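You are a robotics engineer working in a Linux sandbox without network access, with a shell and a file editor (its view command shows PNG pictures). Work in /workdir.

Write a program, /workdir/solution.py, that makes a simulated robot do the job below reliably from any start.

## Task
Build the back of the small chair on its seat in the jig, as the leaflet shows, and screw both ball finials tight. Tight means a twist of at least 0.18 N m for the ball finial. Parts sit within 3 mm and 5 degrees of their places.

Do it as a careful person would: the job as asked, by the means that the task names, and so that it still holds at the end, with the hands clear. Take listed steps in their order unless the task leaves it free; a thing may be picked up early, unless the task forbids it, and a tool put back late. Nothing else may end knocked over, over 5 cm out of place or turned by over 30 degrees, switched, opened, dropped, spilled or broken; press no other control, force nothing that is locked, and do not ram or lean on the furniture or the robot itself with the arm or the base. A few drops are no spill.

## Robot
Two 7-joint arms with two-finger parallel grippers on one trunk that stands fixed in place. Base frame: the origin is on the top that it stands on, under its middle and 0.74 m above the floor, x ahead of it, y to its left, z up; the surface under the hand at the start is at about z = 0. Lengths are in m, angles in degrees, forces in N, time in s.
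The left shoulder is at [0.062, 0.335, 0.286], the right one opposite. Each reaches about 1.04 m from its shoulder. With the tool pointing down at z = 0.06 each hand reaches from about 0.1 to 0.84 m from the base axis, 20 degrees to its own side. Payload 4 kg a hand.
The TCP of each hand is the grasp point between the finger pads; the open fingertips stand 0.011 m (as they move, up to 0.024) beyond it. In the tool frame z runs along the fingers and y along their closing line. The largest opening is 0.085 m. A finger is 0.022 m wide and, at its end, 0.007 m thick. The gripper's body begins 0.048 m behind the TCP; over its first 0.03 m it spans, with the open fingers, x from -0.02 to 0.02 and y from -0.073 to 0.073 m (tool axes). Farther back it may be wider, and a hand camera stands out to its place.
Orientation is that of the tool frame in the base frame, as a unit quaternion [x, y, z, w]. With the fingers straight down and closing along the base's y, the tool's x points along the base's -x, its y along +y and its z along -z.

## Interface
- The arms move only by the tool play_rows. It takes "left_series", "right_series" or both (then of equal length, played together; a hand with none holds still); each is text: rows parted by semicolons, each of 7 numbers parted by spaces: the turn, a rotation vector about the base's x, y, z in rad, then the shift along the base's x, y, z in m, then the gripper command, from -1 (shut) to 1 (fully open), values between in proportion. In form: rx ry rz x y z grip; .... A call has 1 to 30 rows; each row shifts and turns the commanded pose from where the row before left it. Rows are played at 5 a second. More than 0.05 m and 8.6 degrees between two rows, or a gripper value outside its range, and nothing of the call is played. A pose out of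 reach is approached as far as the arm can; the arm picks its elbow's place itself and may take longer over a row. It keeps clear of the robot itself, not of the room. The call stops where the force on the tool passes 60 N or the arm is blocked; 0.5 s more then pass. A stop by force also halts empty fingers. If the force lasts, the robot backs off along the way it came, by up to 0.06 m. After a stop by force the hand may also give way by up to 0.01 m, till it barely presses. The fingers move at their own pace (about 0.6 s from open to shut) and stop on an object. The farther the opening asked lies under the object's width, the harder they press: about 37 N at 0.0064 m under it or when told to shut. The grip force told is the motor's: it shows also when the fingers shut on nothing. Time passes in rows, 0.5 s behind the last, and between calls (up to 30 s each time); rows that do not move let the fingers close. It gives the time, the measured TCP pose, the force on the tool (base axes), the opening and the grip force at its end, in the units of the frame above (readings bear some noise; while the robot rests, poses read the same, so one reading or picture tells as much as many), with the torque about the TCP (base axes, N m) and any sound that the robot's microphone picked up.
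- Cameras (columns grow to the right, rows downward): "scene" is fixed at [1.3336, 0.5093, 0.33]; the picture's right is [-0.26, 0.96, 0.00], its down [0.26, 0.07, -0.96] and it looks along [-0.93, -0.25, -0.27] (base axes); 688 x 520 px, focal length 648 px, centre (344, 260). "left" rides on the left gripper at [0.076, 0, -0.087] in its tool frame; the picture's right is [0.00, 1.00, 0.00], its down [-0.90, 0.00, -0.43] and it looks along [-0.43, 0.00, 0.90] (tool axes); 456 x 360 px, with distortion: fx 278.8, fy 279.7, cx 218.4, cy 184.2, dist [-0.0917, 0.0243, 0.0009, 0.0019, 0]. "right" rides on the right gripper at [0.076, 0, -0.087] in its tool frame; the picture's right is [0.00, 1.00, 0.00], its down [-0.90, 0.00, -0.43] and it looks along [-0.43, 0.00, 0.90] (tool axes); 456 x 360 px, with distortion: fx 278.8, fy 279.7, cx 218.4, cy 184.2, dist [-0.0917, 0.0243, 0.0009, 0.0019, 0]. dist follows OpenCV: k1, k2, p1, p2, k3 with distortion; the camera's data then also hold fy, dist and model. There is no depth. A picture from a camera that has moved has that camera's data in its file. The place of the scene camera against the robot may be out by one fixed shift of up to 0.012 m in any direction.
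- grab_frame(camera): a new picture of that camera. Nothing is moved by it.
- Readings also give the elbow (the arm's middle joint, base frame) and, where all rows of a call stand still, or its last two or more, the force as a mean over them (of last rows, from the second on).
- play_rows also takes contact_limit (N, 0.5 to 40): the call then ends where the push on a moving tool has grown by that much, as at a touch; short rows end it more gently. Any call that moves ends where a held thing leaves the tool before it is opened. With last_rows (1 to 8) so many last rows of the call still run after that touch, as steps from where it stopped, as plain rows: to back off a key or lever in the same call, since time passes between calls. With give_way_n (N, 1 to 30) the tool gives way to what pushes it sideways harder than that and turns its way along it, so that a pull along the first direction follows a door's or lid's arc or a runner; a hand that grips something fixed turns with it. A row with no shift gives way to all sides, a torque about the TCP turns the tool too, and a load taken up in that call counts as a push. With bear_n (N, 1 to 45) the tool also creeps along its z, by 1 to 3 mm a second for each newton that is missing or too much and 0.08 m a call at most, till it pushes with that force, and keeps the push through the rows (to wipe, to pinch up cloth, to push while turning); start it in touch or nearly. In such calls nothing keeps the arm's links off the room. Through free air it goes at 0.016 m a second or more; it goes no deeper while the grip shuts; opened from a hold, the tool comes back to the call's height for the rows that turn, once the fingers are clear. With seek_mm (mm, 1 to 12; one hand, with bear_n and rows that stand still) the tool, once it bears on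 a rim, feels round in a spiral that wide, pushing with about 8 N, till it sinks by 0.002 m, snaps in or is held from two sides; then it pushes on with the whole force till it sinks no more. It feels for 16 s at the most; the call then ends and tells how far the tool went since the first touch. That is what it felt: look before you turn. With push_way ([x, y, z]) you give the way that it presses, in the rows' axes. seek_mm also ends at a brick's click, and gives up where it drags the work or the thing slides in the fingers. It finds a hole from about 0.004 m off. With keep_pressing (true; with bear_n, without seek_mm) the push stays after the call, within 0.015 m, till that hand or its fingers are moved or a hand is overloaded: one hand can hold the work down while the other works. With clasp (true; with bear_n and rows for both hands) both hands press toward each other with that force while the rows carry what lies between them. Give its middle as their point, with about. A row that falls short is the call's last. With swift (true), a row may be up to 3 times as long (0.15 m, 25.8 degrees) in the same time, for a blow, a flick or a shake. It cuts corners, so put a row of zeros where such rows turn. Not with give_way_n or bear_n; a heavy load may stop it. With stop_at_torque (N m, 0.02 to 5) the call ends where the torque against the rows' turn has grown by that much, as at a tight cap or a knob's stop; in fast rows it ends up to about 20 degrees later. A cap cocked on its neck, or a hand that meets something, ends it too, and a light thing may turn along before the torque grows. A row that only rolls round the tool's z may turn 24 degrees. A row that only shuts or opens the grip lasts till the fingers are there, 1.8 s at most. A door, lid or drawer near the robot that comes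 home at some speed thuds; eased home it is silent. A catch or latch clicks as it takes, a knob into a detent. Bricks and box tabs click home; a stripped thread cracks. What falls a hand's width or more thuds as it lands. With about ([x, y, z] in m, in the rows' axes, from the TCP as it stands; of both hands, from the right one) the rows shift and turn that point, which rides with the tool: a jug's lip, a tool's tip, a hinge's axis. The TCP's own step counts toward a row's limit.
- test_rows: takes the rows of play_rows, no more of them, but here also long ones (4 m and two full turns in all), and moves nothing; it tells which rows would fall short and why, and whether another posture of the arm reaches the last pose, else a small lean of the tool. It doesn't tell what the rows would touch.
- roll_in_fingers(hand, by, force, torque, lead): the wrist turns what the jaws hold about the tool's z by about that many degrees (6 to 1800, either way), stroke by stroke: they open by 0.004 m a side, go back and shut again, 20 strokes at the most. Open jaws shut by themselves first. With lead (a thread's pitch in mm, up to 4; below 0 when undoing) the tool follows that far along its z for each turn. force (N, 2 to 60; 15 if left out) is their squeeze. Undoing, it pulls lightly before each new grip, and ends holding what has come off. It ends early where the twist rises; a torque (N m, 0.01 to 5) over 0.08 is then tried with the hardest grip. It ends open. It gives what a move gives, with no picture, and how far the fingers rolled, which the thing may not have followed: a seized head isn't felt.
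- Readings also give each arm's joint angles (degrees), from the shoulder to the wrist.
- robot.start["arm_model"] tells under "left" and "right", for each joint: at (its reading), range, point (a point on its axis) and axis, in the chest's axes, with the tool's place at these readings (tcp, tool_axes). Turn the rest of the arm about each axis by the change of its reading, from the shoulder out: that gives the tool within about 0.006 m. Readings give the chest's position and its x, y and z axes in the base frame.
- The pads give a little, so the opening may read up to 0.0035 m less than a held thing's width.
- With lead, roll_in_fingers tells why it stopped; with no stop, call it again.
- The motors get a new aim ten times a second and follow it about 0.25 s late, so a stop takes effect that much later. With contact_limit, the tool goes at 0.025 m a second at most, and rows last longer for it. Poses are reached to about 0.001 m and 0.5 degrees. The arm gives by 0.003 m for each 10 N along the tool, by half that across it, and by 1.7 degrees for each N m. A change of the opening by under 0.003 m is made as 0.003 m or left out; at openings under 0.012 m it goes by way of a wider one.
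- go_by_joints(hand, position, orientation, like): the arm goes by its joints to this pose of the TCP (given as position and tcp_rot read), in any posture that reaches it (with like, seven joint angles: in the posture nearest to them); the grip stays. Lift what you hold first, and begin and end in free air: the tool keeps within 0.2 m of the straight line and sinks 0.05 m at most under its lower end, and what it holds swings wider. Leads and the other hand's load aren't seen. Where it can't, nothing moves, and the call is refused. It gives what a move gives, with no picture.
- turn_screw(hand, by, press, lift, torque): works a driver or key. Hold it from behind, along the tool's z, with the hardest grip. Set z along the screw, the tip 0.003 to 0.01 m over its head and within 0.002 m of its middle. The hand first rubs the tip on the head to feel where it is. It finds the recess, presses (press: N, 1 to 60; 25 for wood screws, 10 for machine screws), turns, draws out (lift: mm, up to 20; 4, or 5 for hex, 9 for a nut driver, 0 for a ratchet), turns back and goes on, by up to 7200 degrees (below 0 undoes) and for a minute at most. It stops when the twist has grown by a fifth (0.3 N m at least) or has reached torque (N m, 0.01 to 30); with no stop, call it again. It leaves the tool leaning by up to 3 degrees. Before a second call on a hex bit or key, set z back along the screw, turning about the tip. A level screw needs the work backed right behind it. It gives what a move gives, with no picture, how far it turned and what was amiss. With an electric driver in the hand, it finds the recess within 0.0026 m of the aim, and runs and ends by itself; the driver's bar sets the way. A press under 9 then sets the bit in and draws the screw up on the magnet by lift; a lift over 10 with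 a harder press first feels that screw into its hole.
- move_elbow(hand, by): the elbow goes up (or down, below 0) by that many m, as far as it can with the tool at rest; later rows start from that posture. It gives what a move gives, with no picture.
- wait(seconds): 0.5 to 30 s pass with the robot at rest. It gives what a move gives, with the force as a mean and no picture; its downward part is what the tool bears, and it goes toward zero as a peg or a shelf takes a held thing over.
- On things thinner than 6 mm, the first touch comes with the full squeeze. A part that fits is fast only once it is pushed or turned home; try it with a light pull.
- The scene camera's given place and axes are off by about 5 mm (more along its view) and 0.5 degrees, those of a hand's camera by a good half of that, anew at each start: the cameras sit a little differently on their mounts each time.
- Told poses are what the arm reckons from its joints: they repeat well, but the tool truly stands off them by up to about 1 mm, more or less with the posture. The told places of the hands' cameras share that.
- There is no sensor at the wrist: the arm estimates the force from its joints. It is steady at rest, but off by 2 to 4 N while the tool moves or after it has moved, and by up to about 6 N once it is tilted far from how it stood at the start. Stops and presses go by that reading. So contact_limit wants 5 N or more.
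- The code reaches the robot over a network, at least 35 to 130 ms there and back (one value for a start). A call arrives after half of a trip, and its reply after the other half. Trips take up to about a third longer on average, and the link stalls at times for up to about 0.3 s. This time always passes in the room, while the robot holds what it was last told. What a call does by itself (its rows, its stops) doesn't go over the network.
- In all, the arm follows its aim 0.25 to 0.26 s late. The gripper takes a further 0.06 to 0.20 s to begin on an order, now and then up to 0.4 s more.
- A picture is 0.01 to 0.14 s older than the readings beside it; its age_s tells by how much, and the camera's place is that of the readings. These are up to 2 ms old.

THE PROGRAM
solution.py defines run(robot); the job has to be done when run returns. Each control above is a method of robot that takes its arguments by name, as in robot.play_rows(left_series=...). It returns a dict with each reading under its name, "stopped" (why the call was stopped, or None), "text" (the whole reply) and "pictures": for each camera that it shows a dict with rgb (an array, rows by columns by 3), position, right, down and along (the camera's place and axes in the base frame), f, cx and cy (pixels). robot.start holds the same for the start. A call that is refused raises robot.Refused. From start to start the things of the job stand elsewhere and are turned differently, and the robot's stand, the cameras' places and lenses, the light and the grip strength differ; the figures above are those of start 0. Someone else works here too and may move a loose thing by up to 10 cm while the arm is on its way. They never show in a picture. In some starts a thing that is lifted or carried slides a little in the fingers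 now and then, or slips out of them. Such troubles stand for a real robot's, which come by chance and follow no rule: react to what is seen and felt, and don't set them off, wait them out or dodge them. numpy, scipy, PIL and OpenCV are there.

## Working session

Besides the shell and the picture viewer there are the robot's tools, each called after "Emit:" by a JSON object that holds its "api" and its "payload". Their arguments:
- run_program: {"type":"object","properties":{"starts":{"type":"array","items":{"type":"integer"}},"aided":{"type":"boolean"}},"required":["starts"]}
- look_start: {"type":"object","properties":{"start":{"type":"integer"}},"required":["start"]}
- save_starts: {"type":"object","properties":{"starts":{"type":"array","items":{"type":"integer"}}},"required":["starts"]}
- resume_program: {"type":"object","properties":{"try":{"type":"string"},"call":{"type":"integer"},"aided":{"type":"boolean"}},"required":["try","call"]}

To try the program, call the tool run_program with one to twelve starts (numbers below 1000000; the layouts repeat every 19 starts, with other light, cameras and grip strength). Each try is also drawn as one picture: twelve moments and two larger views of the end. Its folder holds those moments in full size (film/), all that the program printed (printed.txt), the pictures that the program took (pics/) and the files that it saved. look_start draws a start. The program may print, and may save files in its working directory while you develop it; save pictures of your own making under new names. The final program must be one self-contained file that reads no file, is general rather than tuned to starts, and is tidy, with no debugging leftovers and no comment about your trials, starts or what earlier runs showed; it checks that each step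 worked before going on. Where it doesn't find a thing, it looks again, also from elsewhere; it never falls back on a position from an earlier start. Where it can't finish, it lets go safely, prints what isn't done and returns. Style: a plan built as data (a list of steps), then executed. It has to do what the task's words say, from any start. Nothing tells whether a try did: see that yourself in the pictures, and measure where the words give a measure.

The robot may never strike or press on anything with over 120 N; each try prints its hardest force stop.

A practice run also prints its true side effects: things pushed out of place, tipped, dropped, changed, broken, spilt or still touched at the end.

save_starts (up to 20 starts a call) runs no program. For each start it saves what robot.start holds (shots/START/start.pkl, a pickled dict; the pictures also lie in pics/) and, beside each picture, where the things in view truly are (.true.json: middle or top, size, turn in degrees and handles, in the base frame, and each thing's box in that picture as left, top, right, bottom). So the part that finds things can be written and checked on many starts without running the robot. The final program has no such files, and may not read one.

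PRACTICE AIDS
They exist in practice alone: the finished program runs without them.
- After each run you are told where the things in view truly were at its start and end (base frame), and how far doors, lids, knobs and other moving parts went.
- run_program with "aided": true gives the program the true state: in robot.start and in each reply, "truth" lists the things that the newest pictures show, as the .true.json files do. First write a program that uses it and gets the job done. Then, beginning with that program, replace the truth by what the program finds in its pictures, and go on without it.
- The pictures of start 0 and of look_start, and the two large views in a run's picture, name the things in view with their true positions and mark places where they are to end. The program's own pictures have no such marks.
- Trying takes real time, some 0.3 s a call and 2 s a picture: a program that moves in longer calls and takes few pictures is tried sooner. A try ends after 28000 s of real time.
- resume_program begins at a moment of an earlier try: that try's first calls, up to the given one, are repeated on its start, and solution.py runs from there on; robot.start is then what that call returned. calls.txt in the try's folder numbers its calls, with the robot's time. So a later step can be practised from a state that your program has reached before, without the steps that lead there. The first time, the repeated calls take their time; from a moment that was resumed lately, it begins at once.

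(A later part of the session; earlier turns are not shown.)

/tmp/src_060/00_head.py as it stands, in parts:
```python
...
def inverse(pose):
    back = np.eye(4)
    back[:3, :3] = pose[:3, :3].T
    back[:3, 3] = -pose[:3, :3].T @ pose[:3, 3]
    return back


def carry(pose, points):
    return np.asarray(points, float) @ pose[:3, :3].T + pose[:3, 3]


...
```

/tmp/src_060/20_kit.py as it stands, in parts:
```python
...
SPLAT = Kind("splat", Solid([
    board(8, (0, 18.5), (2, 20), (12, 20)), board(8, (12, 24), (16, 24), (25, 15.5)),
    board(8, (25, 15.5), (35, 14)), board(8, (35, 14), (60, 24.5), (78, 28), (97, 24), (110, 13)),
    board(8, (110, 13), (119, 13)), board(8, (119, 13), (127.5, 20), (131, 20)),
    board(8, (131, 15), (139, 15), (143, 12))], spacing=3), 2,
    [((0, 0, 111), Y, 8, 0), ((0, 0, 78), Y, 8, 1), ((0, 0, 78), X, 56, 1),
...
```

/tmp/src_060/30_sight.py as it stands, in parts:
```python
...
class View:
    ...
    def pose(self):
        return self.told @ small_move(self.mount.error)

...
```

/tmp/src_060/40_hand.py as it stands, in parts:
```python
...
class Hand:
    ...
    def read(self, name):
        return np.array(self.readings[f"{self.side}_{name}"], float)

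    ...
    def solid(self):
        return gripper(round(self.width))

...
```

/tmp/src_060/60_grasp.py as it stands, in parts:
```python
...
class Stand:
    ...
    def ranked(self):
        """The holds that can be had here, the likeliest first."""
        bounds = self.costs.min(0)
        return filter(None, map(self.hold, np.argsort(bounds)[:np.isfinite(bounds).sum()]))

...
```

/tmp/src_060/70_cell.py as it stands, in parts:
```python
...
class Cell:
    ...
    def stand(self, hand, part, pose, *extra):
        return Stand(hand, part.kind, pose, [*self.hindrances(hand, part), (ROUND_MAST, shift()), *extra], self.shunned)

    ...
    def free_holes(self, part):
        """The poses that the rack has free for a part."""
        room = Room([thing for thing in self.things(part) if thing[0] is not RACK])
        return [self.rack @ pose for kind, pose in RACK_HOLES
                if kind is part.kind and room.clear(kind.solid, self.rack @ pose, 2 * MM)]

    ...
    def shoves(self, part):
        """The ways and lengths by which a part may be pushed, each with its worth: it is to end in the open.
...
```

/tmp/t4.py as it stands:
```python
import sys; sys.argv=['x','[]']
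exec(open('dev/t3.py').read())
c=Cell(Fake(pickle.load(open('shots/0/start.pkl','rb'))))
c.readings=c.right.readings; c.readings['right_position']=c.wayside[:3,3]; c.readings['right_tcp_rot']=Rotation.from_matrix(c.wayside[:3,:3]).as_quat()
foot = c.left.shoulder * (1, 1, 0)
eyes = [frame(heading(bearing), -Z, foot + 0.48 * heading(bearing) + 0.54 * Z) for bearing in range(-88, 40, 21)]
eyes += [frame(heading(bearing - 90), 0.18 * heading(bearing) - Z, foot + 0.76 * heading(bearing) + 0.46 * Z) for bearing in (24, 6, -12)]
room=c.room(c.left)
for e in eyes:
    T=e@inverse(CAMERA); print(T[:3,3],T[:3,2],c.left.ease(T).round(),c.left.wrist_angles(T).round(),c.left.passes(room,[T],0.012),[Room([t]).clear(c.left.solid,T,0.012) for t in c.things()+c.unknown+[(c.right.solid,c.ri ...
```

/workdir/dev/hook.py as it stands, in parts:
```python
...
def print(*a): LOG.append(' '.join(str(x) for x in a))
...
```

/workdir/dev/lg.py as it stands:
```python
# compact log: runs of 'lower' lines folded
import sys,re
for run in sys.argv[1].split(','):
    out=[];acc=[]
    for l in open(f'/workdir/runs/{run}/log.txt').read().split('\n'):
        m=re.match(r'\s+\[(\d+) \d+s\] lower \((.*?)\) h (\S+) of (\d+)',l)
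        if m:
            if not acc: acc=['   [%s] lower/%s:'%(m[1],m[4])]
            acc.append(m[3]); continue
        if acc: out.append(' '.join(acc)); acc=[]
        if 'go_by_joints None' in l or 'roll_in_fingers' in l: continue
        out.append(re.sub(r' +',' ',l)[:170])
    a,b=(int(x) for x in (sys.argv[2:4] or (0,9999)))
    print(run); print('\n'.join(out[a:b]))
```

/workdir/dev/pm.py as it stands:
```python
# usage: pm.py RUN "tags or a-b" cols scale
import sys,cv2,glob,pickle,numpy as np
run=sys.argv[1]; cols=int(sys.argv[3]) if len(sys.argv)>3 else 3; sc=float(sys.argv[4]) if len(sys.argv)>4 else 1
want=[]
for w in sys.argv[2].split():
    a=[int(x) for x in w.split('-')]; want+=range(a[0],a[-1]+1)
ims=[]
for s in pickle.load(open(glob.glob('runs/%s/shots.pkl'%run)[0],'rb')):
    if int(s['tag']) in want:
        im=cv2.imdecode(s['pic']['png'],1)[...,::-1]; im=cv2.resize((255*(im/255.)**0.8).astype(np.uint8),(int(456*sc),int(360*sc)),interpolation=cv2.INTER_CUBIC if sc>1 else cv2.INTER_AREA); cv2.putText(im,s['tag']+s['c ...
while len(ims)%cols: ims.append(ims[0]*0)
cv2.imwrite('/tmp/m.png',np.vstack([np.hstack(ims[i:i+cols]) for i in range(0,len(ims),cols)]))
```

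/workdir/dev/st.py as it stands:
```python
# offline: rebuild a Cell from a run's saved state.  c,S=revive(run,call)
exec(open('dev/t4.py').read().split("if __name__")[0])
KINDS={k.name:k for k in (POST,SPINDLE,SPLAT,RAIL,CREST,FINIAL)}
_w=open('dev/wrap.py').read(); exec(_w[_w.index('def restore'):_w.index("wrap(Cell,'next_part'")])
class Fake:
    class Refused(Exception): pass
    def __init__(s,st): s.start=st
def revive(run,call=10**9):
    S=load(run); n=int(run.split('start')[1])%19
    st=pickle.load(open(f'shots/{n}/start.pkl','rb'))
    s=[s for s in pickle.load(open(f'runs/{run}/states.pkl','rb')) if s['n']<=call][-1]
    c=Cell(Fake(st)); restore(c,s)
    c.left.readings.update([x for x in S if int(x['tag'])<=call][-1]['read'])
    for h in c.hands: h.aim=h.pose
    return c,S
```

Emit:
{"api": "run_program", "payload": {"starts": [132,133,134,137,138,162,166,170], "aided": true}}

```text
start 132: the program ran to its end; ended at 2513 s after 1578 calls; force stops 0; side effects: none; picture: runs/060_start132/film.png
truly, at the start (base frame, m): chair post middle [0.12, -0.05, 0.123], turned 45.0 degrees; chair post middle [0.17, 0.0, 0.123], turned 45.0 degrees; lower back rail middle [0.599, 0.274, 0.01], turned 136.0 degrees; turned spindle middle [0.144, -0.117, 0.084], turned 45.0 degrees; turned spindle middle [0.175, -0.086, 0.084], turned 45.0 degrees; turned spindle middle [0.206, -0.055, 0.084], turned 45.0 degrees; turned spindle middle [0.238, -0.024, 0.084], turned 45.0 degrees; vase splat middle [0.24, -0.12, 0.084], turned 45.0 degrees; arched crest rail middle [0.636, 0.385, 0.023], turned -29.0 degrees; ball finial middle [0.84, 0.348, 0.013], turned -103.0 degrees; ball finial middle [0.774, 0.441, 0.013], turned -102.0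 degrees; small chair seat middle [0.431, 0.134, 0.025], turned 45.0 degrees; leaflet middle [0.395, 0.605, 0.133], turned 38.0 degrees
truly, at the end (base frame, m): chair post middle [0.276, 0.113, 0.136], turned 45.0 degrees; chair post middle [0.453, 0.29, 0.136], turned -136.0 degrees; lower back rail middle [0.364, 0.201, 0.081], turned -135.0 degrees; turned spindle middle [0.302, 0.139, 0.151], turned 88.0 degrees; turned spindle middle [0.328, 0.165, 0.151], turned -135.0 degrees; turned spindle middle [0.401, 0.238, 0.151], turned 90.0 degrees; turned spindle middle [0.427, 0.263, 0.151], turned -60.0 degrees; vase splat middle [0.364, 0.201, 0.151], turned -135.0 degrees; arched crest rail middle [0.364, 0.202, 0.235], turned 45.0 degrees; ball finial middle [0.276, 0.113, 0.267], turned -44.0 degrees; ball finial middle [0.453, 0.29, 0.267], turned 166.0 degrees; small chair seat middle [0.432, 0.134, 0.025], turned 45.0 degrees

start 133: the program ran to its end; ended at 2657 s after 1577 calls; force stops 0; side effects: none; picture: runs/060_start133/film.png
truly, at the start (base frame, m): chair post middle [0.12, -0.05, 0.123], turned 45.0 degrees; chair post middle [0.17, 0.0, 0.123], turned 45.0 degrees; lower back rail middle [0.611, 0.271, 0.01], turned -44.0 degrees; turned spindle middle [0.144, -0.117, 0.084], turned 45.0 degrees; turned spindle middle [0.175, -0.086, 0.084], turned 45.0 degrees; turned spindle middle [0.206, -0.055, 0.084], turned 45.0 degrees; turned spindle middle [0.238, -0.024, 0.084], turned 45.0 degrees; vase splat middle [0.24, -0.12, 0.084], turned 45.0 degrees; arched crest rail middle [0.699, 0.371, 0.023], turned -67.0 degrees; ball finial middle [0.853, 0.418, 0.013], turned -98.0 degrees; ball finial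 middle [0.391, 0.351, 0.013], turned 32.0 degrees; small chair seat middle [0.431, 0.134, 0.025], turned 45.0 degrees; leaflet middle [0.41, 0.599, 0.133], turned 39.0 degrees
truly, at the end (base frame, m): chair post middle [0.275, 0.113, 0.136], turned 135.0 degrees; chair post middle [0.452, 0.29, 0.136], turned 135.0 degrees; lower back rail middle [0.364, 0.202, 0.081], turned 45.0 degrees; turned spindle middle [0.302, 0.139, 0.151], turned 144.0 degrees; turned spindle middle [0.327, 0.165, 0.151], turned 165.0 degrees; turned spindle middle [0.401, 0.238, 0.151], turned -29.0 degrees; turned spindle middle [0.426, 0.264, 0.151], turned 58.0 degrees; vase splat middle [0.364, 0.202, 0.151], turned 45.0 degrees; arched crest rail middle [0.364, 0.202, 0.235], turned -135.0 degrees; ball finial middle [0.275, 0.113, 0.267], turned -31.0 degrees; ball finial middle [0.452, 0.29, 0.267], turned -30.0 degrees; small chair seat middle [0.431, 0.134, 0.025], turned 45.0 degrees

start 134: the program ran to its end; ended at 2741 s after 1620 calls; force stops 0; side effects: none; picture: runs/060_start134/film.png
truly, at the start (base frame, m): chair post middle [0.12, -0.05, 0.123], turned 45.0 degrees; chair post middle [0.17, 0.0, 0.123], turned 45.0 degrees; lower back rail middle [0.599, 0.276, 0.01], turned 137.0 degrees; turned spindle middle [0.144, -0.117, 0.084], turned 45.0 degrees; turned spindle middle [0.175, -0.086, 0.084], turned 45.0 degrees; turned spindle middle [0.206, -0.055, 0.084], turned 45.0 degrees; turned spindle middle [0.238, -0.024, 0.084], turned 45.0 degrees; vase splat middle [0.24, -0.12, 0.084], turned 45.0 degrees; arched crest rail middle [0.649, 0.338, 0.023], turned 129.0 degrees; ball finial middle [0.812, 0.437, 0.013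], turned 10.0 degrees; ball finial middle [0.624, 0.458, 0.013], turned 114.0 degrees; leaflet middle [0.324, 0.582, 0.133], turned 45.0 degrees; small chair seat middle [0.431, 0.134, 0.025], turned 45.0 degrees
truly, at the end (base frame, m): chair post middle [0.275, 0.113, 0.136], turned -45.0 degrees; chair post middle [0.452, 0.29, 0.136], turned 45.0 degrees; lower back rail middle [0.364, 0.202, 0.081], turned -135.0 degrees; turned spindle middle [0.302, 0.139, 0.151], turned 105.0 degrees; turned spindle middle [0.327, 0.165, 0.151], turned -135.0 degrees; turned spindle middle [0.401, 0.238, 0.151], turned 89.0 degrees; turned spindle middle [0.426, 0.264, 0.151], turned 60.0 degrees; vase splat middle [0.364, 0.202, 0.151], turned 45.0 degrees; arched crest rail middle [0.364, 0.202, 0.235], turned 45.0 degrees; ball finial middle [0.275, 0.113, 0.267], turned -90.0 degrees; ball finial middle [0.452, 0.29, 0.267], turned -56.0 degrees; small chair seat middle [0.431, 0.134, 0.025], turned 45.0 degrees

start 137: the program ran to its end; ended at 2518 s after 1581 calls; force stops 0; side effects: none; picture: runs/060_start137/film.png
truly, at the start (base frame, m): chair post middle [0.12, -0.05, 0.123], turned 45.0 degrees; chair post middle [0.17, 0.0, 0.123], turned 45.0 degrees; lower back rail middle [0.564, 0.385, 0.01], turned 151.0 degrees; turned spindle middle [0.144, -0.117, 0.084], turned 45.0 degrees; turned spindle middle [0.175, -0.086, 0.084], turned 45.0 degrees; turned spindle middle [0.206, -0.055, 0.084], turned 45.0 degrees; turned spindle middle [0.238, -0.024, 0.084], turned 45.0 degrees; vase splat middle [0.24, -0.12, 0.084], turned 45.0 degrees; arched crest rail middle [0.823, 0.374, 0.023], turned -137.0 degrees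; ball finial middle [0.694, 0.41, 0.013], turned 139.0 degrees; ball finial middle [0.547, 0.555, 0.013], turned -29.0 degrees; small chair seat middle [0.431, 0.134, 0.025], turned 45.0 degrees; leaflet middle [0.347, 0.597, 0.133], turned 47.0 degrees
truly, at the end (base frame, m): chair post middle [0.276, 0.113, 0.136], turned 45.0 degrees; chair post middle [0.453, 0.29, 0.136], turned 45.0 degrees; lower back rail middle [0.364, 0.201, 0.081], turned -135.0 degrees; turned spindle middle [0.302, 0.139, 0.151], turned -85.0 degrees; turned spindle middle [0.328, 0.164, 0.151], turned 165.0 degrees; turned spindle middle [0.401, 0.238, 0.151], turned 0.0 degrees; turned spindle middle [0.426, 0.263, 0.151], turned 22.0 degrees; vase splat middle [0.364, 0.201, 0.151], turned 45.0 degrees; arched crest rail middle [0.364, 0.201, 0.235], turned 45.0 degrees; ball finial middle [0.453, 0.29, 0.267], turned -165.0 degrees; ball finial middle [0.276, 0.113, 0.267], turned 62.0 degrees; small chair seat middle [0.431, 0.134, 0.025], turned 45.0 degrees

start 138: the program ran to its end; ended at 2381 s after 1501 calls; force stops 0; side effects: none; picture: runs/060_start138/film.png
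truly, at the start (base frame, m): chair post middle [0.049, -0.12, 0.123], turned 45.0 degrees; chair post middle [0.099, -0.071, 0.123], turned 45.0 degrees; lower back rail middle [0.514, 0.211, 0.01], turned 136.0 degrees; turned spindle middle [0.074, -0.188, 0.084], turned 45.0 degrees; turned spindle middle [0.105, -0.157, 0.084], turned 45.0 degrees; turned spindle middle [0.136, -0.126, 0.084], turned 45.0 degrees; turned spindle middle [0.167, -0.095, 0.084], turned 45.0 degrees; vase splat middle [0.17, -0.191, 0.084], turned 45.0 degrees; arched crest rail middle [0.566, 0.251, 0.023], turned 139.0 degrees; ball finial middle [0.63, 0.368, 0.013], turned -116.0 degrees; ball finial middle [0.606, 0.303, 0.013], turned 65.0 degrees; leaflet middle [0.38, 0.546, 0.133], turned 57.0 degrees; small chair seat middle [0.361, 0.064, 0.025], turned 45.0 degrees
truly, at the end (base frame, m): chair post middle [0.205, 0.042, 0.136], turned 45.0 degrees; chair post middle [0.382, 0.219, 0.136], turned 44.0 degrees; lower back rail middle [0.293, 0.131, 0.081], turned -135.0 degrees; turned spindle middle [0.231, 0.068, 0.151], turned 31.0 degrees; turned spindle middle [0.257, 0.094, 0.151], turned -177.0 degrees; turned spindle middle [0.33, 0.167, 0.151], turned 41.0 degrees; turned spindle middle [0.356, 0.193, 0.151], turned 72.0 degrees; vase splat middle [0.293, 0.131, 0.151], turned -135.0 degrees; arched crest rail middle [0.294, 0.131, 0.235], turned -135.0 degrees; ball finial middle [0.205, 0.042, 0.267], turned 21.0 degrees; ball finial middle [0.382, 0.22, 0.267], turned 51.0 degrees; small chair seat middle [0.361, 0.064, 0.025], turned 45.0 degrees

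start 162: the program ran to its end; ended at 2345 s after 1467 calls; force stops 0; side effects: none; picture: runs/060_start162/film.png
truly, at the start (base frame, m): chair post middle [0.049, -0.12, 0.123], turned 45.0 degrees; chair post middle [0.099, -0.071, 0.123], turned 45.0 degrees; lower back rail middle [0.525, 0.217, 0.01], turned 137.0 degrees; turned spindle middle [0.073, -0.188, 0.084], turned 45.0 degrees; turned spindle middle [0.105, -0.157, 0.084], turned 45.0 degrees; turned spindle middle [0.136, -0.126, 0.084], turned 45.0 degrees; turned spindle middle [0.167, -0.095, 0.084], turned 45.0 degrees; vase splat middle [0.17, -0.191, 0.084], turned 45.0 degrees; arched crest rail middle [0.565, 0.277, 0.023], turned 142.0 degrees; ball finial middle [0.545, 0.404, 0.013], turned 65.0 degrees; ball finial middle [0.615, 0.438, 0.013], turned -121.0 degrees; small chair seat middle [0.361, 0.064, 0.025], turned 45.0 degrees; leaflet middle [0.352, 0.52, 0.133], turned 29.0 degrees
truly, at the end (base frame, m): chair post middle [0.205, 0.043, 0.136], turned -135.0 degrees; chair post middle [0.382, 0.219, 0.136], turned 45.0 degrees; lower back rail middle [0.293, 0.131, 0.081], turned -135.0 degrees; turned spindle middle [0.231, 0.069, 0.151], turned 45.0 degrees; turned spindle middle [0.256, 0.094, 0.151], turned 151.0 degrees; turned spindle middle [0.33, 0.168, 0.151], turned 45.0 degrees; turned spindle middle [0.356, 0.193, 0.151], turned 12.0 degrees; vase splat middle [0.293, 0.131, 0.151], turned 45.0 degrees; arched crest rail middle [0.293, 0.131, 0.235], turned -135.0 degrees; ball finial middle [0.382, 0.22, 0.267], turned -150.0 degrees; ball finial middle [0.205, 0.042, 0.267], turned 6.0 degrees; small chair seat middle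 [0.361, 0.064, 0.025], turned 45.0 degrees

start 166: the program ran to its end; ended at 2461 s after 1536 calls; force stops 0; side effects: none; picture: runs/060_start166/film.png
truly, at the start (base frame, m): chair post middle [0.12, -0.05, 0.123], turned 45.0 degrees; chair post middle [0.17, 0.0, 0.123], turned 45.0 degrees; lower back rail middle [0.56, 0.345, 0.01], turned 135.0 degrees; turned spindle middle [0.144, -0.117, 0.084], turned 45.0 degrees; turned spindle middle [0.175, -0.086, 0.084], turned 45.0 degrees; turned spindle middle [0.206, -0.055, 0.084], turned 45.0 degrees; turned spindle middle [0.238, -0.024, 0.084], turned 45.0 degrees; vase splat middle [0.24, -0.12, 0.084], turned 45.0 degrees; arched crest rail middle [0.666, 0.408, 0.023], turned 121.0 degrees; ball finial middle [0.754, 0.502, 0.013], turned -47.0 degrees; ball finial middle [0.698, 0.527, 0.013], turned -95.0 degrees; leaflet middle [0.366, 0.584, 0.133], turned 36.0 degrees; small chair seat middle [0.431, 0.134, 0.025], turned 45.0 degrees
truly, at the end (base frame, m): chair post middle [0.276, 0.113, 0.136], turned 45.0 degrees; chair post middle [0.453, 0.29, 0.136], turned -135.0 degrees; lower back rail middle [0.364, 0.201, 0.081], turned 45.0 degrees; turned spindle middle [0.302, 0.139, 0.151], turned 90.0 degrees; turned spindle middle [0.327, 0.165, 0.151], turned 47.0 degrees; turned spindle middle [0.4, 0.238, 0.151], turned -90.0 degrees; turned spindle middle [0.426, 0.264, 0.151], turned 1.0 degrees; vase splat middle [0.364, 0.201, 0.151], turned 45.0 degrees; arched crest rail middle [0.364, 0.201, 0.235], turned 45.0 degrees; ball finial middle [0.276, 0.113, 0.267], turned -54.0 degrees; ball finial middle [0.453, 0.29, 0.267], turned 14.0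 degrees; small chair seat middle [0.431, 0.134, 0.025], turned 45.0 degrees

start 170: the program ran to its end; ended at 2643 s after 1544 calls; force stops 2, the hardest at 65 N; side effects: none; picture: runs/060_start170/film.png
truly, at the start (base frame, m): chair post middle [0.12, -0.05, 0.123], turned 45.0 degrees; chair post middle [0.17, 0.0, 0.123], turned 45.0 degrees; lower back rail middle [0.599, 0.274, 0.01], turned 136.0 degrees; turned spindle middle [0.144, -0.117, 0.084], turned 45.0 degrees; turned spindle middle [0.175, -0.086, 0.084], turned 45.0 degrees; turned spindle middle [0.206, -0.055, 0.084], turned 45.0 degrees; turned spindle middle [0.238, -0.024, 0.084], turned 45.0 degrees; vase splat middle [0.24, -0.12, 0.084], turned 45.0 degrees; arched crest rail middle [0.636, 0.385, 0.023], turned -29.0 degrees; ball finial middle [0.84, 0.348, 0.013], turned -103.0 degrees; ball finial middle [0.774, 0.441, 0.013], turned -102.0 degrees; leaflet middle [0.395, 0.605, 0.133], turned 38.0 degrees; small chair seat middle [0.431, 0.134, 0.025], turned 45.0 degrees
truly, at the end (base frame, m): chair post middle [0.276, 0.113, 0.136], turned -135.0 degrees; chair post middle [0.452, 0.29, 0.136], turned -45.0 degrees; lower back rail middle [0.364, 0.202, 0.081], turned -135.0 degrees; turned spindle middle [0.302, 0.139, 0.151], turned -30.0 degrees; turned spindle middle [0.328, 0.165, 0.151], turned -135.0 degrees; turned spindle middle [0.401, 0.239, 0.151], turned 34.0 degrees; turned spindle middle [0.426, 0.264, 0.151], turned 90.0 degrees; vase splat middle [0.235, -0.112, 0.028], turned 117.0 degrees; arched crest rail middle [0.364, 0.202, 0.235], turned 45.0 degrees; ball finial middle [0.276, 0.114, 0.267], turned 155.0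 degrees; ball finial middle [0.452, 0.29, 0.267], turned 124.0 degrees; small chair seat middle [0.431, 0.134, 0.025], turned 45.0 degrees
```

```bash
cd /workdir; for r in runs/060_*; do echo "== $r drops $(grep -c ^DROP $r/log.txt)"; grep -v "^done\|slipped out\|^DROP\|^FOUND" $r/log.txt | grep "^[a-zA-Z]\|stroke \(left\|right\)\|drawn\|nudge " | sed 's/  */ /g' | cut -c1-150; done
```

```text
== runs/060_start132 drops 12
first post: the left hand did not arrive: out of reach
 [171 287s] drawn out post [-229 89 53] -> [-197 111 61]
second post: the left hand did not arrive: out of reach
 [630 1041s] nudge spindle [-190 103 8]
 [630 1041s] stroke left push from [-199 11 27] to [-192 75 27] tool z [-0. -0. -1.] y [ 0.1 0.99 -0. ] moved [ 6. 60. -0.]
== runs/060_start133 drops 12
 [141 254s] drawn out post [-221 114 53] -> [-186 111 61]
second post: the left hand did not arrive: out of reach
fourth spindle: the spindle is no longer where it was
== runs/060_start134 drops 12
first post: the left hand did not arrive: stopped in row 20 (left hand): the held thing left the tool; the commanded pose is now the measured one
second post: the left hand did not arrive: out of reach
first spindle: the spindle finds nothing to bear on
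== runs/060_start137 drops 12
splat: the splat is nowhere to be seen
== runs/060_start138 drops 12
second spindle: the spindle is no longer where it was
 [694 1153s] drawn out spindle [-141 430 30] -> [-179 420 38]
== runs/060_start162 drops 12
== runs/060_start166 drops 12
first post: the left hand did not arrive: out of reach
 [280 490s] drawn out post [-234 245 27] -> [-196 228 34]
== runs/060_start170 drops 11
first post: the left hand did not arrive: out of reach
second post: the left hand did not arrive: out of reach
 [474 880s] drawn out spindle [-279 146 51] -> [-251 116 60]
 [995 1777s] nudge splat [-302 -13 27]
 [995 1777s] stroke left push from [-278 29 49] to [-295 -1 49] tool z [ 0. -0. -1.] y [-0.87 0.5 -0. ] moved [-15. -26. 0.]
 [1020 1839s] nudge splat [-314 -35 27]
splat: there is no way to grasp the splat
 [1032 1853s] nudge splat [-313 -33 28]
splat: there is no way to grasp the splat
GIVEN UP splat
```

```bash
cd /workdir; for r in 132 133 134 166 170; do echo "== $r"; grep -B4 "did not arrive" runs/060_start$r/log.txt | sed 's/  */ /g' | cut -c1-260; done; grep -n "STOP" runs/060_start170/log.txt | grep -v "left the tool" | cut -c1-250
```

```text
== 132
done: find the jig and the parts
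 [88 148s] picked post tilt 45 cost 5.0 open 33 width 24.1
DROP post lane row 3 at [-221 91 89] -> [([-216, 88, 137], 17)]
 [93 158s] follow failed 24 goal [0.47 0.3 0.13] [-0.5 -0.5 -0.71] miss [-241.9 -248. 7.4] 0.3 q [ 27. 38. -3. 130. -63. 47. -16.] [ 22. 31. 2. 126. -50. 58. -24.] min ease 18 : [[1.0, 0.0, 0.0], [0.0, 1.0, 0.0], [0.0, 0.0, 1.0]]
first post: the left hand did not arrive: out of reach
--
done: first post
 [243 400s] picked post tilt 45 cost 5.1 open 33 width 24.1
DROP post lane row 6 at [-256 93 104] -> [([-285, 95, 140], 5)]
 [248 411s] follow failed 16 goal [0.26 0.1 0.13] [ 0.5 0.5 -0.71] miss [-91.2 -94.3 21.9] 0.2 q [ 88. 57. -25. 82. 38. 92. 10.] [ 79. 44. -25. 97. 38. 88. 13.] min ease 19 : [[1.0, 0.0, 0.0], [0.0, 1.0, 0.0], [0.0, 0.0, 1.0]]
second post: the left hand did not arrive: out of reach
== 133
done: first post
 [212 365s] picked post tilt 45 cost 5.1 open 33 width 24.1
DROP post lane row 0 at [-350 90 89] -> [([-350, 92, 123], 0)]
 [217 375s] follow failed 19 goal [0.26 0.1 0.13] [ 0.5 0.5 -0.7] miss [-155.5 -162.6 7.2] 0.1 q [ 88. 57. -24. 81. 38. 92. 10.] [ 87. 52. -25. 80. 36. 96. 13.] min ease 19 : [[1.0, 0.0, 0.0], [0.0, 1.0, 0.0], [0.0, 0.0, 1.0]]
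second post: the left hand did not arrive: out of reach
== 134
FOUND post [-243 90 140] up [-0. -0. 1.]
 [140 262s] picked post tilt 45 cost 2.2 open 46 width 24.0
 [142] STOP stopped in row 20 (left hand): the held thing left the tool; the commanded pose is now the measured one
 [142 267s] follow failed 23 goal [0.46 0.3 0.13] [-0.5 -0.5 -0.71] miss [-34.1 -34.2 8. ] 0.0 q [ 23. 38. -3. 130. -60. 48. -17.] [ -2. 46. 12. 89. -30. 88. -18.] min ease 20 stopped in row 20 (left hand): the held thing left the tool; the commanded pose is n
first post: the left hand did not arrive: stopped in row 20 (left hand): the held thing left the tool; the commanded pose is now the measured one
--
done: first post
 [227 438s] picked post tilt 45 cost 5.1 open 33 width 24.0
DROP post lane row 10 at [-181 93 104] -> [([-197, 93, 117], 0)]
 [232 451s] follow failed 16 goal [0.26 0.1 0.13] [ 0.5 0.5 -0.71] miss [-39.2 -41.3 21.2] 0.5 q [ 89. 56. -22. 81. 36. 91. 12.] [ 74. 38. -22. 108. 41. 80. 15.] min ease 19 : [[1.0, 0.0, 0.0], [0.0, 1.0, 0.0], [0.0, 0.0, 1.0]]
second post: the left hand did not arrive: out of reach
== 166
done: find the jig and the parts
 [89 150s] picked post tilt 45 cost 5.0 open 33 width 24.0
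DROP post lane row 9 at [-106 92 89] -> [([-101, 91, 149], 19)]
 [94 162s] follow failed 24 goal [0.47 0.3 0.13] [-0.5 -0.5 -0.71] miss [-161.6 -165.4 7.1] 0.4 q [ 5. 44. -34. 130. -46. 30. -35.] [-11. 38. -23. 114. -26. 60. -37.] min ease 19 : [[1.0, 0.0, 0.0], [0.0, 1.0, 0.0], [0.0, 0.0, 1.0]]
first post: the left hand did not arrive: out of reach
== 170
done: find the jig and the parts
 [87 154s] picked post tilt 45 cost 5.0 open 33 width 24.1
DROP post lane row 6 at [-164 92 89] -> [([-153, 96, 110], 22)]
 [92 166s] follow failed 24 goal [0.47 0.3 0.13] [-0.5 -0.5 -0.71] miss [-201.4 -206.9 7.5] 0.2 q [ 5. 44. -34. 129. -45. 30. -36.] [ -7. 37. -26. 120. -30. 53. -39.] min ease 18 : [[1.0, 0.0, 0.0], [0.0, 1.0, 0.0], [0.0, 0.0, 1.0]]
first post: the left hand did not arrive: out of reach
--
done: first post
 [217 396s] picked post tilt 45 cost 5.1 open 33 width 24.1
DROP post lane row 4 at [-312 91 120] -> [([-329, 89, 141], 0)]
 [222 407s] follow failed 19 goal [0.26 0.1 0.13] [ 0.5 0.5 -0.71] miss [-129. -135.9 37.3] 0.2 q [ 89. 56. -23. 81. 37. 91. 11.] [ 85. 46. -24. 86. 35. 95. 15.] min ease 19 : [[1.0, 0.0, 0.0], [0.0, 1.0, 0.0], [0.0, 0.0, 1.0]]
second post: the left hand did not arrive: out of reach
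18:   [107] STOP stopped in row 2 (left hand): it sank and bears again, or is held from two sides; the commanded pose is now the measured one
20:   [115] STOP stopped in row 2 (left hand): it sank and bears again, or is held from two sides; the commanded pose is now the measured one
23:   [127] STOP stopped in row 2 (left hand): it sank and bears again, or is held from two sides; the commanded pose is now the measured one
25:   [135] STOP stopped in row 2 (left hand): it sank and bears again, or is held from two sides; the commanded pose is now the measured one
34:   [201] STOP stopped in row 2 (left hand): it sank and bears again, or is held from two sides; the commanded pose is now the measured one
50:   [290] STOP stopped in row 2 (left hand): it sank and bears again, or is held from two sides; the commanded pose is now the measured one
```

```bash
cd /workdir; python3 dev/lg.py 060_start170 | grep -v move_elbow | grep -A32 "DROP splat" | cut -c1-200 | head -60; python3 dev/pm.py 060_start170 "985-995 1010-1032" 3 1.2
```

```text
DROP splat lane row 2 at [-168 -25 84] -> [([-302, -13, 28], 90)]
 [955 1718s] follow failed 14 goal [0.45 0.12 0.21] [ 0. 0. -1.] miss [-118.7 -119.2 -5.6] 0.2 q [57. 24. -1. 98. 1. 58. 76.] [50. 22. -1. 98. 0. 60. 84.] min ease 47 sto
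splat: the splat slipped out of the fingers
 [981 1759s] search splat [('0.80', 474)]
 [995 1777s] confirm splat True q0.69 n308 err[-0.3 -0.6 -1.4] tilt90/90
FOUND splat [-302 -13 27] up [-0.92 0.4 -0.01]
 [995 1777s] nudge splat [-302 -13 27]
 [995 1777s] stroke left push from [-278 29 49] to [-295 -1 49] tool z [ 0. -0. -1.] y [-0.87 0.5 -0. ] moved [-15. -26. 0.]
 [999 1811s] stroke leg 8 -> [-278 29 49] aim [-278 29 49] [-1. -0. 2.] 
 [1000 1813s] stroke leg 15 -> [-296 -1 49] aim [-295 -1 49] [-0. -0. -0.] 
 [1001 1815s] stroke leg 12 -> [-279 29 49] aim [-278 29 49] [-1. -2. 1.] 
 [1003 1818s] nudged splat [-302 -13 27] -> [-317 -39 27]
 [1020 1839s] confirm splat True q0.69 n379 err[-0.2 -1.6 -0.8] tilt90/91
 [1020 1839s] nudge splat [-314 -35 27]
splat: there is no way to grasp the splat
 [1032 1853s] confirm splat True q0.68 n405 err[-0.2 0.1 -0.2] tilt90/90
 [1032 1853s] nudge splat [-313 -33 28]
splat: there is no way to grasp the splat
GIVEN UP splat
 [1047 1884s] confirm crest rail True q0.79 n769 err[ 0.3 -0.3 0. ] tilt0/0
 [1058 1901s] picked crest rail tilt 0 cost 0.0 open 44 width 22.0
DROP crest rail lane row 1 at [323 33 52] -> [([317, 31, 23], 0)]
 [1064 1913s] follow failed 22 goal [0.65 0.32 0.12] [-0. -0. -1.] miss [-13.7 68.8 -38.5] 74.6 q [-2. 51. 7. 76. -6. 54. 40.] [-2. 48. 7. 74. -6. 58. 39.] min ease 43 st
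crest rail: the crest rail slipped out of the fingers
 [1085 1945s] search crest rail [('0.80', 1074), ('0.61', 1067), ('0.59', 429)]
 [1106 2010s] confirm crest rail True q0.82 n864 err[ 0.9 -0.5 0. ] tilt0/0
FOUND crest rail [317 30 23] up [0. 0. 1.]
 [1117 2029s] picked crest rail tilt 0 cost 0.0 open 44 width 22.0
 [1129 2048s] watch q0.76 n194 seen [ 0.2 0.2 -1.5] 0.4 err[ 0.9 0.3 -0.2] tilt0/0
   [1135] lower/40: 0.1
 [1140 2064s] inspect q0.72 n326 off [ 0.7 -1.7 0.3] err[ 0.4 0.1 -1.1] tilt0/0
done: crest rail
 [1158 2090s] confirm finial True q0.72 n245 err[ 0.3 0. -0.5] tilt83/81
```

View /tmp/m.png

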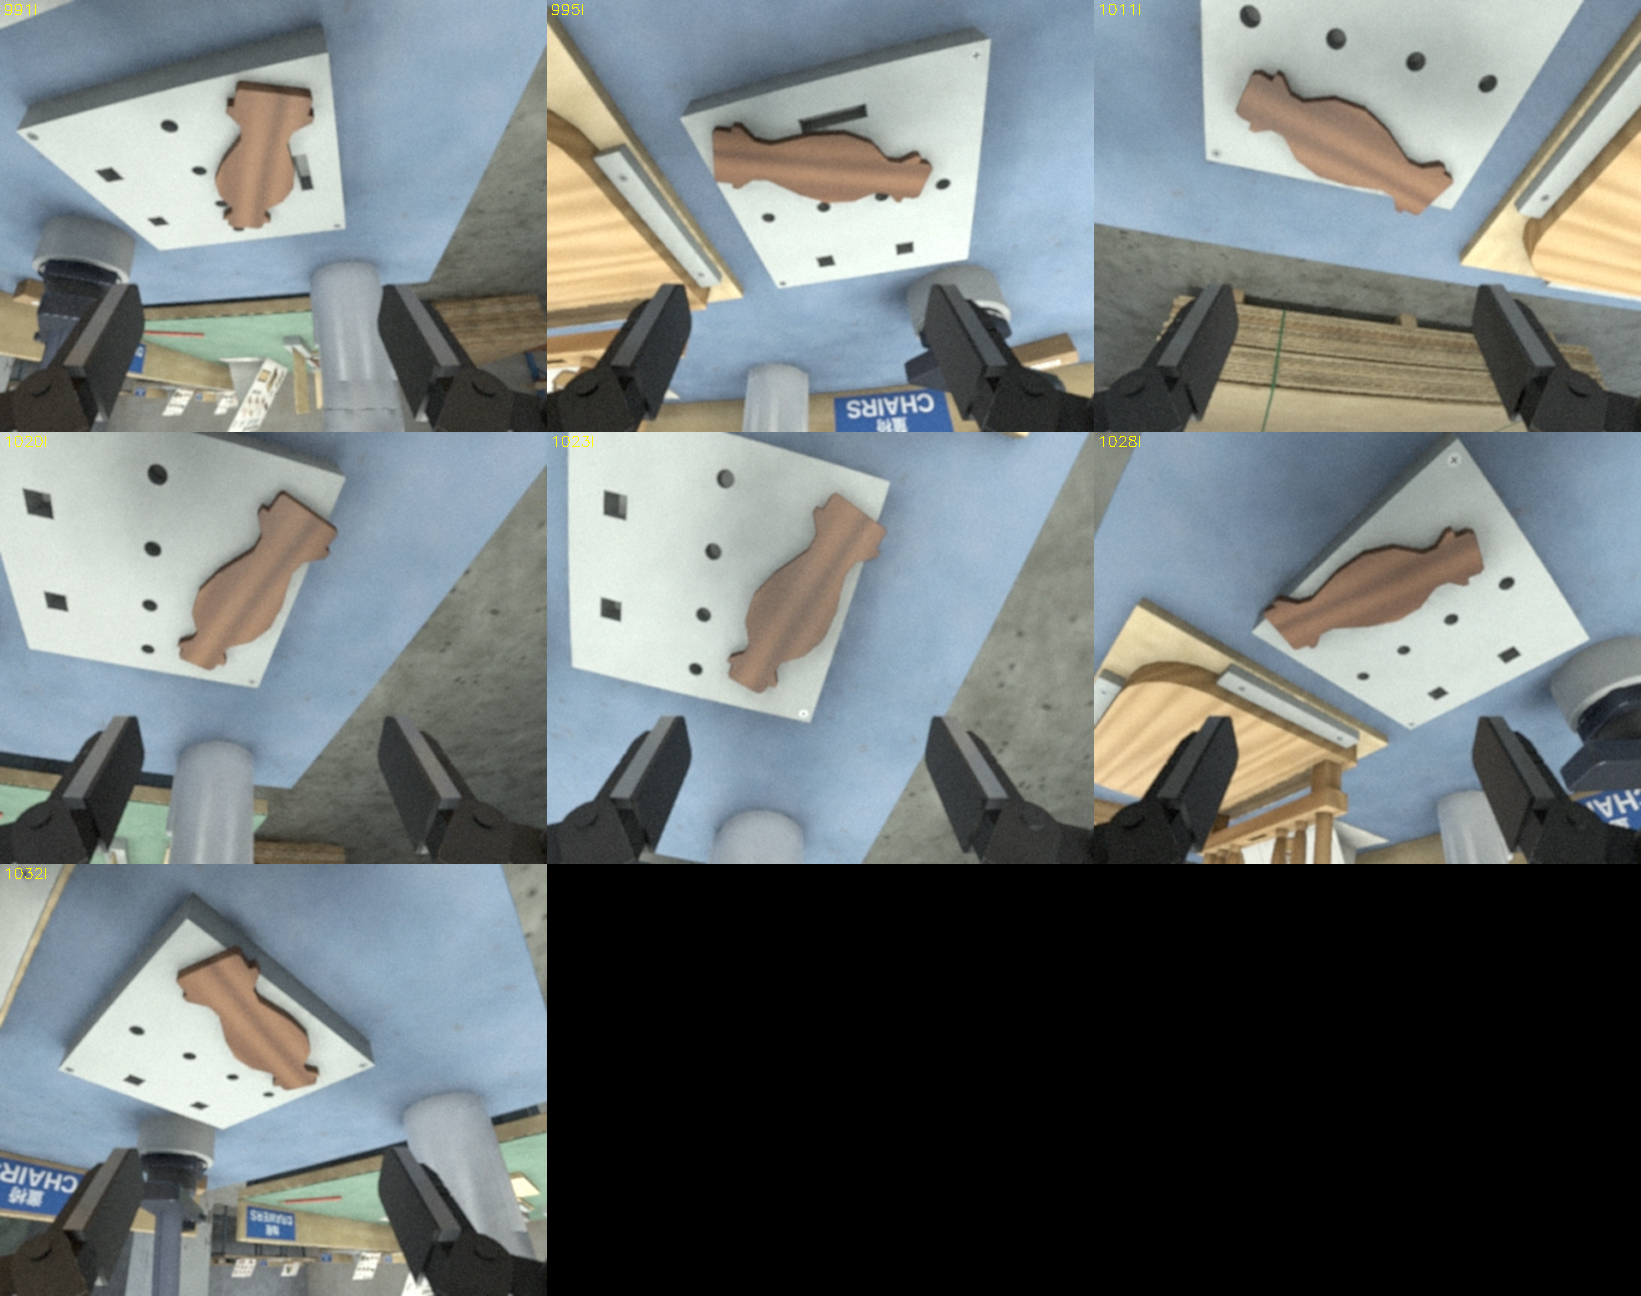

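```bash
cd /workdir; cat > /tmp/s7.py <<'EOF'
import sys; A=sys.argv[1:]; sys.argv=['x']
exec(open('dev/st.py').read())
import time
def J(c,p): return (carry(inverse(c.jig),p)*1000).round(1)
c,S=revive('060_start170',1033)
for p in c.parts: print(p.kind.name,p.built,p.sure,p.lost_at,J(c,carry(p.pose,p.kind.solid.middle)))
p=[p for p in c.parts if p.kind is SPLAT][0]; print(J(c,carry(p.pose,p.kind.solid.corners))[:,2].min(),c.rack[2],len(c.shunned))
for h in c.hands:
    st=c.stand(h,p,p.pose); print(h.side,'lead',st.lead,'finite',np.isfinite(st.costs.min(0)).sum(),'holds',[(round(x.cost,1),x.grasp.width,(x.pose@x.grasp.pose)[:3,2].round(2).tolist()) for x in itertools.islice(st.ranked(),3)])
print(c.free_holes(p)); print(len(list(c.shoves(p))))
EOF
OMP_NUM_THREADS=1 python3 /tmp/s7.py; grep -n -i "force\|blocked" runs/060_start170/log.txt | cut -c1-300 | head; grep -n -i "force\|stop" runs/060_start170/calls.txt | head
```

```text
post True True None [-125.    95.   135.5]
post True True None [125.   95.  135.5]
spindle True True None [-88.   95.  150.5]
spindle True True None [-52.   95.  150.5]
spindle True True None [ 52.   95.  150.5]
spindle True True None [ 88.   95.  150.5]
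splat True False [ 0.23 -0.11  0.03] [-313.3  -33.5   27.8]
lower rail True True None [ 0. 95. 81.]
crest rail False False None [322.3  32.6  22.3]
finial False False None [ 440.5 -138.5   13.6]
finial False False None [460.2 -26.   11.3]
19.6 [ 0. -0.  1.  0.] 2
left lead 0.005 finite 1080 holds []
right lead 0.005 finite 640 holds []
[array([[ 0.71, -0.71, -0.  ,  0.24],
       [ 0.71,  0.71,  0.  , -0.12],
       [ 0.  , -0.  ,  1.  ,  0.01],
       [ 0.  ,  0.  ,  0.  ,  1.  ]])]
0
```

```bash
cd /workdir; sed -n 100,180p src/50_find.py; sed -n 1,194p src/30_sight.py | sed -n '/^def fit/,$p'
```

```text
    ratings = [ridge_rating(view, kind, jig, things) for view in views]
    floors = RANDOM.choice([0, 12, 24, SEAT_TOP, SEAT_TOP, 80, 91], (800000, 1)) * MM
    feet = (spot + RANDOM.uniform(-0.27, 0.27, (len(floors), 3))) * (1, 1, 0) + floors * Z
    feet = feet[inside(things, feet, 2 * MM)] + kind.thickness / 2 * Z
    ways = RANDOM.normal(size=feet.shape)
    ways[:, 2] = np.abs(ways[:, 2]) * RANDOM.choice([0, 0.2, 0.7, 3], len(ways))
    for kept, jitter in ((6000, 5 * MM), (2000, 4 * MM), (500, 2.5 * MM), (100, 1.5 * MM), (10, 0)):
        rods = np.stack([feet, feet + kind.length * unit(ways)], 1)
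        for share in (0.1, 0.5, 0.9):
            rods = rods[~inside(things, (1 - share, share) @ rods, 0)]
        rods = rods[np.argsort(-sum(rate(rods) for rate in ratings))]
        distinct = np.unique(np.round(rods.mean(1) / (0.04 - 6 * jitter)), axis=0, return_index=True)[1]
        rods = rods[np.sort(distinct)[:kept]]
        feet, tops = np.repeat(rods, 120000 // kept, axis=0).swapaxes(0, 1)
        ways = tops - feet + 2 * jitter * RANDOM.normal(size=feet.shape)
        slide = 3 * unit(ways) * RANDOM.normal(size=(len(feet), 1))
        feet = feet + jitter * (RANDOM.normal(size=feet.shape) + slide) * (1, 1, 0)
    return list(rods)


def plausible(kind, found, things):
    """Whether a fit leaves the part's middle outside of all that is known."""
    core = carry(found.pose, np.linspace(*kind.ends, 11)[3:8])
    return not inside(things, core, -MM).any()


def likenesses(kind, pose):
    """The poses that take up much the same room: rolled about the long axis, slid along it, or end for end."""
    middle = shift(*kind.solid.middle)
    rolls = [0] if kind.round else range(0, 360, 90) if kind.axis[0] else range(0, 360 // len(kind.alike), 45)
    slides, flips = ([0, -11, 11, -22, 22], [0]) if kind.axis[0] else ([0] if kind.dark else [0, -11, 11], [0, 180])
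    moves = [place(*slide * kind.axis) @ turn(X, flip) @ turn(kind.axis, roll)
             for slide, flip, roll in itertools.product(slides, flips, rolls)]
    if kind is FINIAL:  # it is nearly a ball
        moves += [turn(heading(bearing), 25) for bearing in range(0, 360, 90)]
    return [pose @ middle @ move @ inverse(middle) for move in moves]


def poses_in(kind, lump):
    """The poses in which a part of this kind might make up a lump."""
    def laid(centre, way):
        level = np.cross(Z + 0.01 * X, way)
        pose = frame(way, np.cross(way, level), centre) if kind.axis[0] else frame(level, way, centre)
        return pose @ shift(*-kind.solid.middle)

    middle = lump.mean(0)
    along = np.linalg.svd(lump - middle, full_matrices=False)[2][0]
    low, high = np.percentile((lump - middle) @ along, (0.5, 99.5))
    spare = kind.length - (high - low)
    if not -0.11 < spare < 0.6 * kind.length:
        return []
    if kind is FINIAL:
        return [laid(middle, way) for way in (Z, -Z, *map(heading, range(0, 360, 30)))]
    slides = (0, -spare / 2, spare / 2) if abs(spare) > 0.015 else (0,)
    return [pose for slide in slides
            for pose in likenesses(kind, laid(middle + along * ((low + high) / 2 + slide), along))]


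def bedded(kind, pose, grounds):
    """The nearest pose in which a part lies on a ground that is under it: flat on a side, if it nearly does."""
    sides = kind.beds @ pose[:3, :3].T
    tip = np.cross(sides[np.argmin(sides[:, 2])], -Z)
    middle = shift(*carry(pose, kind.solid.middle))
    flat = middle @ turn(tip) @ inverse(middle) @ pose
    if np.abs(carry(flat - pose, kind.solid.corners)[:, 2]).max() > min(0.03 * kind.length, 4.5 * MM):
        flat = pose
    sky = middle[:3, 3] + 10 * Z
    rays = carry(flat, kind.solid.skin) - sky
    depths = np.min([solid.depth(carry(inverse(at), sky), rays @ at[:3, :3]) for solid, at in grounds], axis=0)
    return raised(flat, min(sky[2] + depths * rays[:, 2] - lowest(kind.solid, flat)[2], key=abs))


def merit(found):
    return found.count * (found.quality - 0.45)


def best_fit(views, solid, guesses, slack, others, about=None, reaches=(9, 6, 4, 3, 2, 2)):
    return max((fit(views, solid, guess, slack, others, about, reaches) for guess in guesses),
               key=merit, default=Fit(None, 0.0, 0))


def fit(views, solid, start, slack, others=(), about=None, reaches=(6, 4, 3, 2, 2), aim=False):
    """Move a solid till its outline lies on the edges in all views.

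    slack tells how far it may be off (three lengths in mm, three angles) in the frame about.
    With aim, the turn of the views' camera on its mount is fitted along with it.
    """
    about = start @ shift(*solid.middle) if about is None else about
    local = inverse(about) @ start
    mount = views[0].mount
    sigma = np.r_[np.multiply(slack[:3], MM), np.radians(slack[3:]), [0.005 * aim] * 3] + 1e-7
    move, errors, sharpness = np.zeros(6), [], []
    for reach in reaches:
        matches = []
        for view in views:
            points, pixels, normals, inner = view.contour(solid, about @ small_move(move) @ local, others)
            if len(points):
                offsets, sharp = view.edges_near(pixels, normals, inner, reach)
                lines = np.column_stack([normals, -(normals * pixels).sum(1) - offsets]) @ view.lens
                matches.append((view, carry(local, points), lines, sharp))
        if not matches:
            return Fit(start, 0.0, 0)
        for _ in range(3):
            stiffness = np.diag(sigma ** -2)
            pull = stiffness @ np.r_[move, mount.error[3:] * aim]
            errors, sharpness = [], []
            for view, points, lines, sharp in matches:
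                into_camera = inverse(view.pose) @ about
                moved = carry(small_move(move), points)
                seen = carry(into_camera, moved)
                error = (lines * seen).sum(1) / seen[:, 2]
                by_camera = lines / seen[:, 2:]
                by_solid = by_camera @ into_camera[:3, :3]
                slope = np.hstack([by_solid, np.cross(moved - move[:3], by_solid), -np.cross(seen, by_camera)])
                weight = np.minimum(sharp / 0.06, 1) ** 2 / (1 + (error / (0.3 * reach)) ** 2) ** 2
                stiffness += slope.T @ (slope * weight[:, None])
                pull += slope.T @ (weight * error)
                errors.append(error)
                sharpness.append(sharp)
            step = np.linalg.solve(stiffness, pull)
            move -= step[:6]
            mount.error[3:] -= step[6:] * aim
    errors, sharpness = np.concatenate(errors), np.concatenate(sharpness)
    quality = np.mean(np.exp(-(errors / 1.2) ** 2) * np.clip(sharpness / 0.025, 0, 1))
    return Fit(about @ small_move(move) @ local, float(quality), len(errors))


def calibrate(views, jig, slack):
    """Learn how a camera sits: its place from its open fingers, its turn from the jig, which is fitted too."""
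    last, light = views[-1], np.mean([view.light for view in views], axis=0)
    tool = last.told @ inverse(CAMERA)
    for step in (1.5 * MM, 0.3 * MM, 0.1 * MM):
        offsets = step * np.array(box(*[range(-8, 9)] * 3))
        sides = carry(tool, [PAD_EDGES[0] + side * max(0.7 * step, 0.45 * MM) * PAD_EDGES[1] for side in (-1, 1)])
        pixels = last.project(sides[:, None] - offsets[:, None] @ last.pose[:3, :3].T)[0].astype(np.float32)
        dark, bright = (cv2.remap(light, side, None, cv2.INTER_LINEAR, borderMode=cv2.BORDER_REPLICATE)
                        for side in pixels)
        last.mount.error[:3] += offsets[np.argmax(np.tanh((bright - dark) / 0.3).mean(1))]
        found = fit(views, JIG, jig, slack, reaches=(9, 6, 4, 3, 2, 2), aim=True)
    return found
```

```bash
cd /workdir; grep -n "STOP\|go_by_joints\|roll_in" runs/060_start170/log.txt | sed 's/  */ /g' | cut -c1-200; grep -n "STOP" dev/*.py | cut -c1-300; head -3 runs/060_start170/calls.txt; cat runs/060_start170/printed.txt | tail -5
```

```text
2: [12] go_by_joints None 
4: [57] go_by_joints None 
18: [107] STOP stopped in row 2 (left hand): it sank and bears again, or is held from two sides; the commanded pose is now the measured one
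20: [115] STOP stopped in row 2 (left hand): it sank and bears again, or is held from two sides; the commanded pose is now the measured one
23: [127] STOP stopped in row 2 (left hand): it sank and bears again, or is held from two sides; the commanded pose is now the measured one
25: [135] STOP stopped in row 2 (left hand): it sank and bears again, or is held from two sides; the commanded pose is now the measured one
27: [160] go_by_joints None 
34: [201] STOP stopped in row 2 (left hand): it sank and bears again, or is held from two sides; the commanded pose is now the measured one
50: [290] STOP stopped in row 2 (left hand): it sank and bears again, or is held from two sides; the commanded pose is now the measured one
94: [594] go_by_joints None 
108: [689] go_by_joints None 
112: [727] go_by_joints None 
129: [852] go_by_joints None 
184: [1203] go_by_joints None 
dev/e20.py:19:        print('  peck',part.kind.name,o[:2].round(1),'z %.1f'%z,'STOP' if stop else '','true',((np.array(t['centre'])-carry(hold.pose,part.kind.solid.middle))@c.jig[:3,:3]*1000).round(1),t['tilt'])
dev/hook.py:23:                elif out['stopped'] and 'contact_limit' not in k: print('   [%d] STOP'%s.n,out['stopped'][:200])
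dev/lib0.py:33:            if out['stopped']: print('STOP',out['stopped']); break
dev/trouble.py:18:        if e['stopped'] and 'force on the tool changed' not in e['stopped']: print('   STOP',i,e['tag'],e['stopped'][:150])
1 0.1 s test_rows
2 2.6 s play_rows
3 5.0 s play_rows
```

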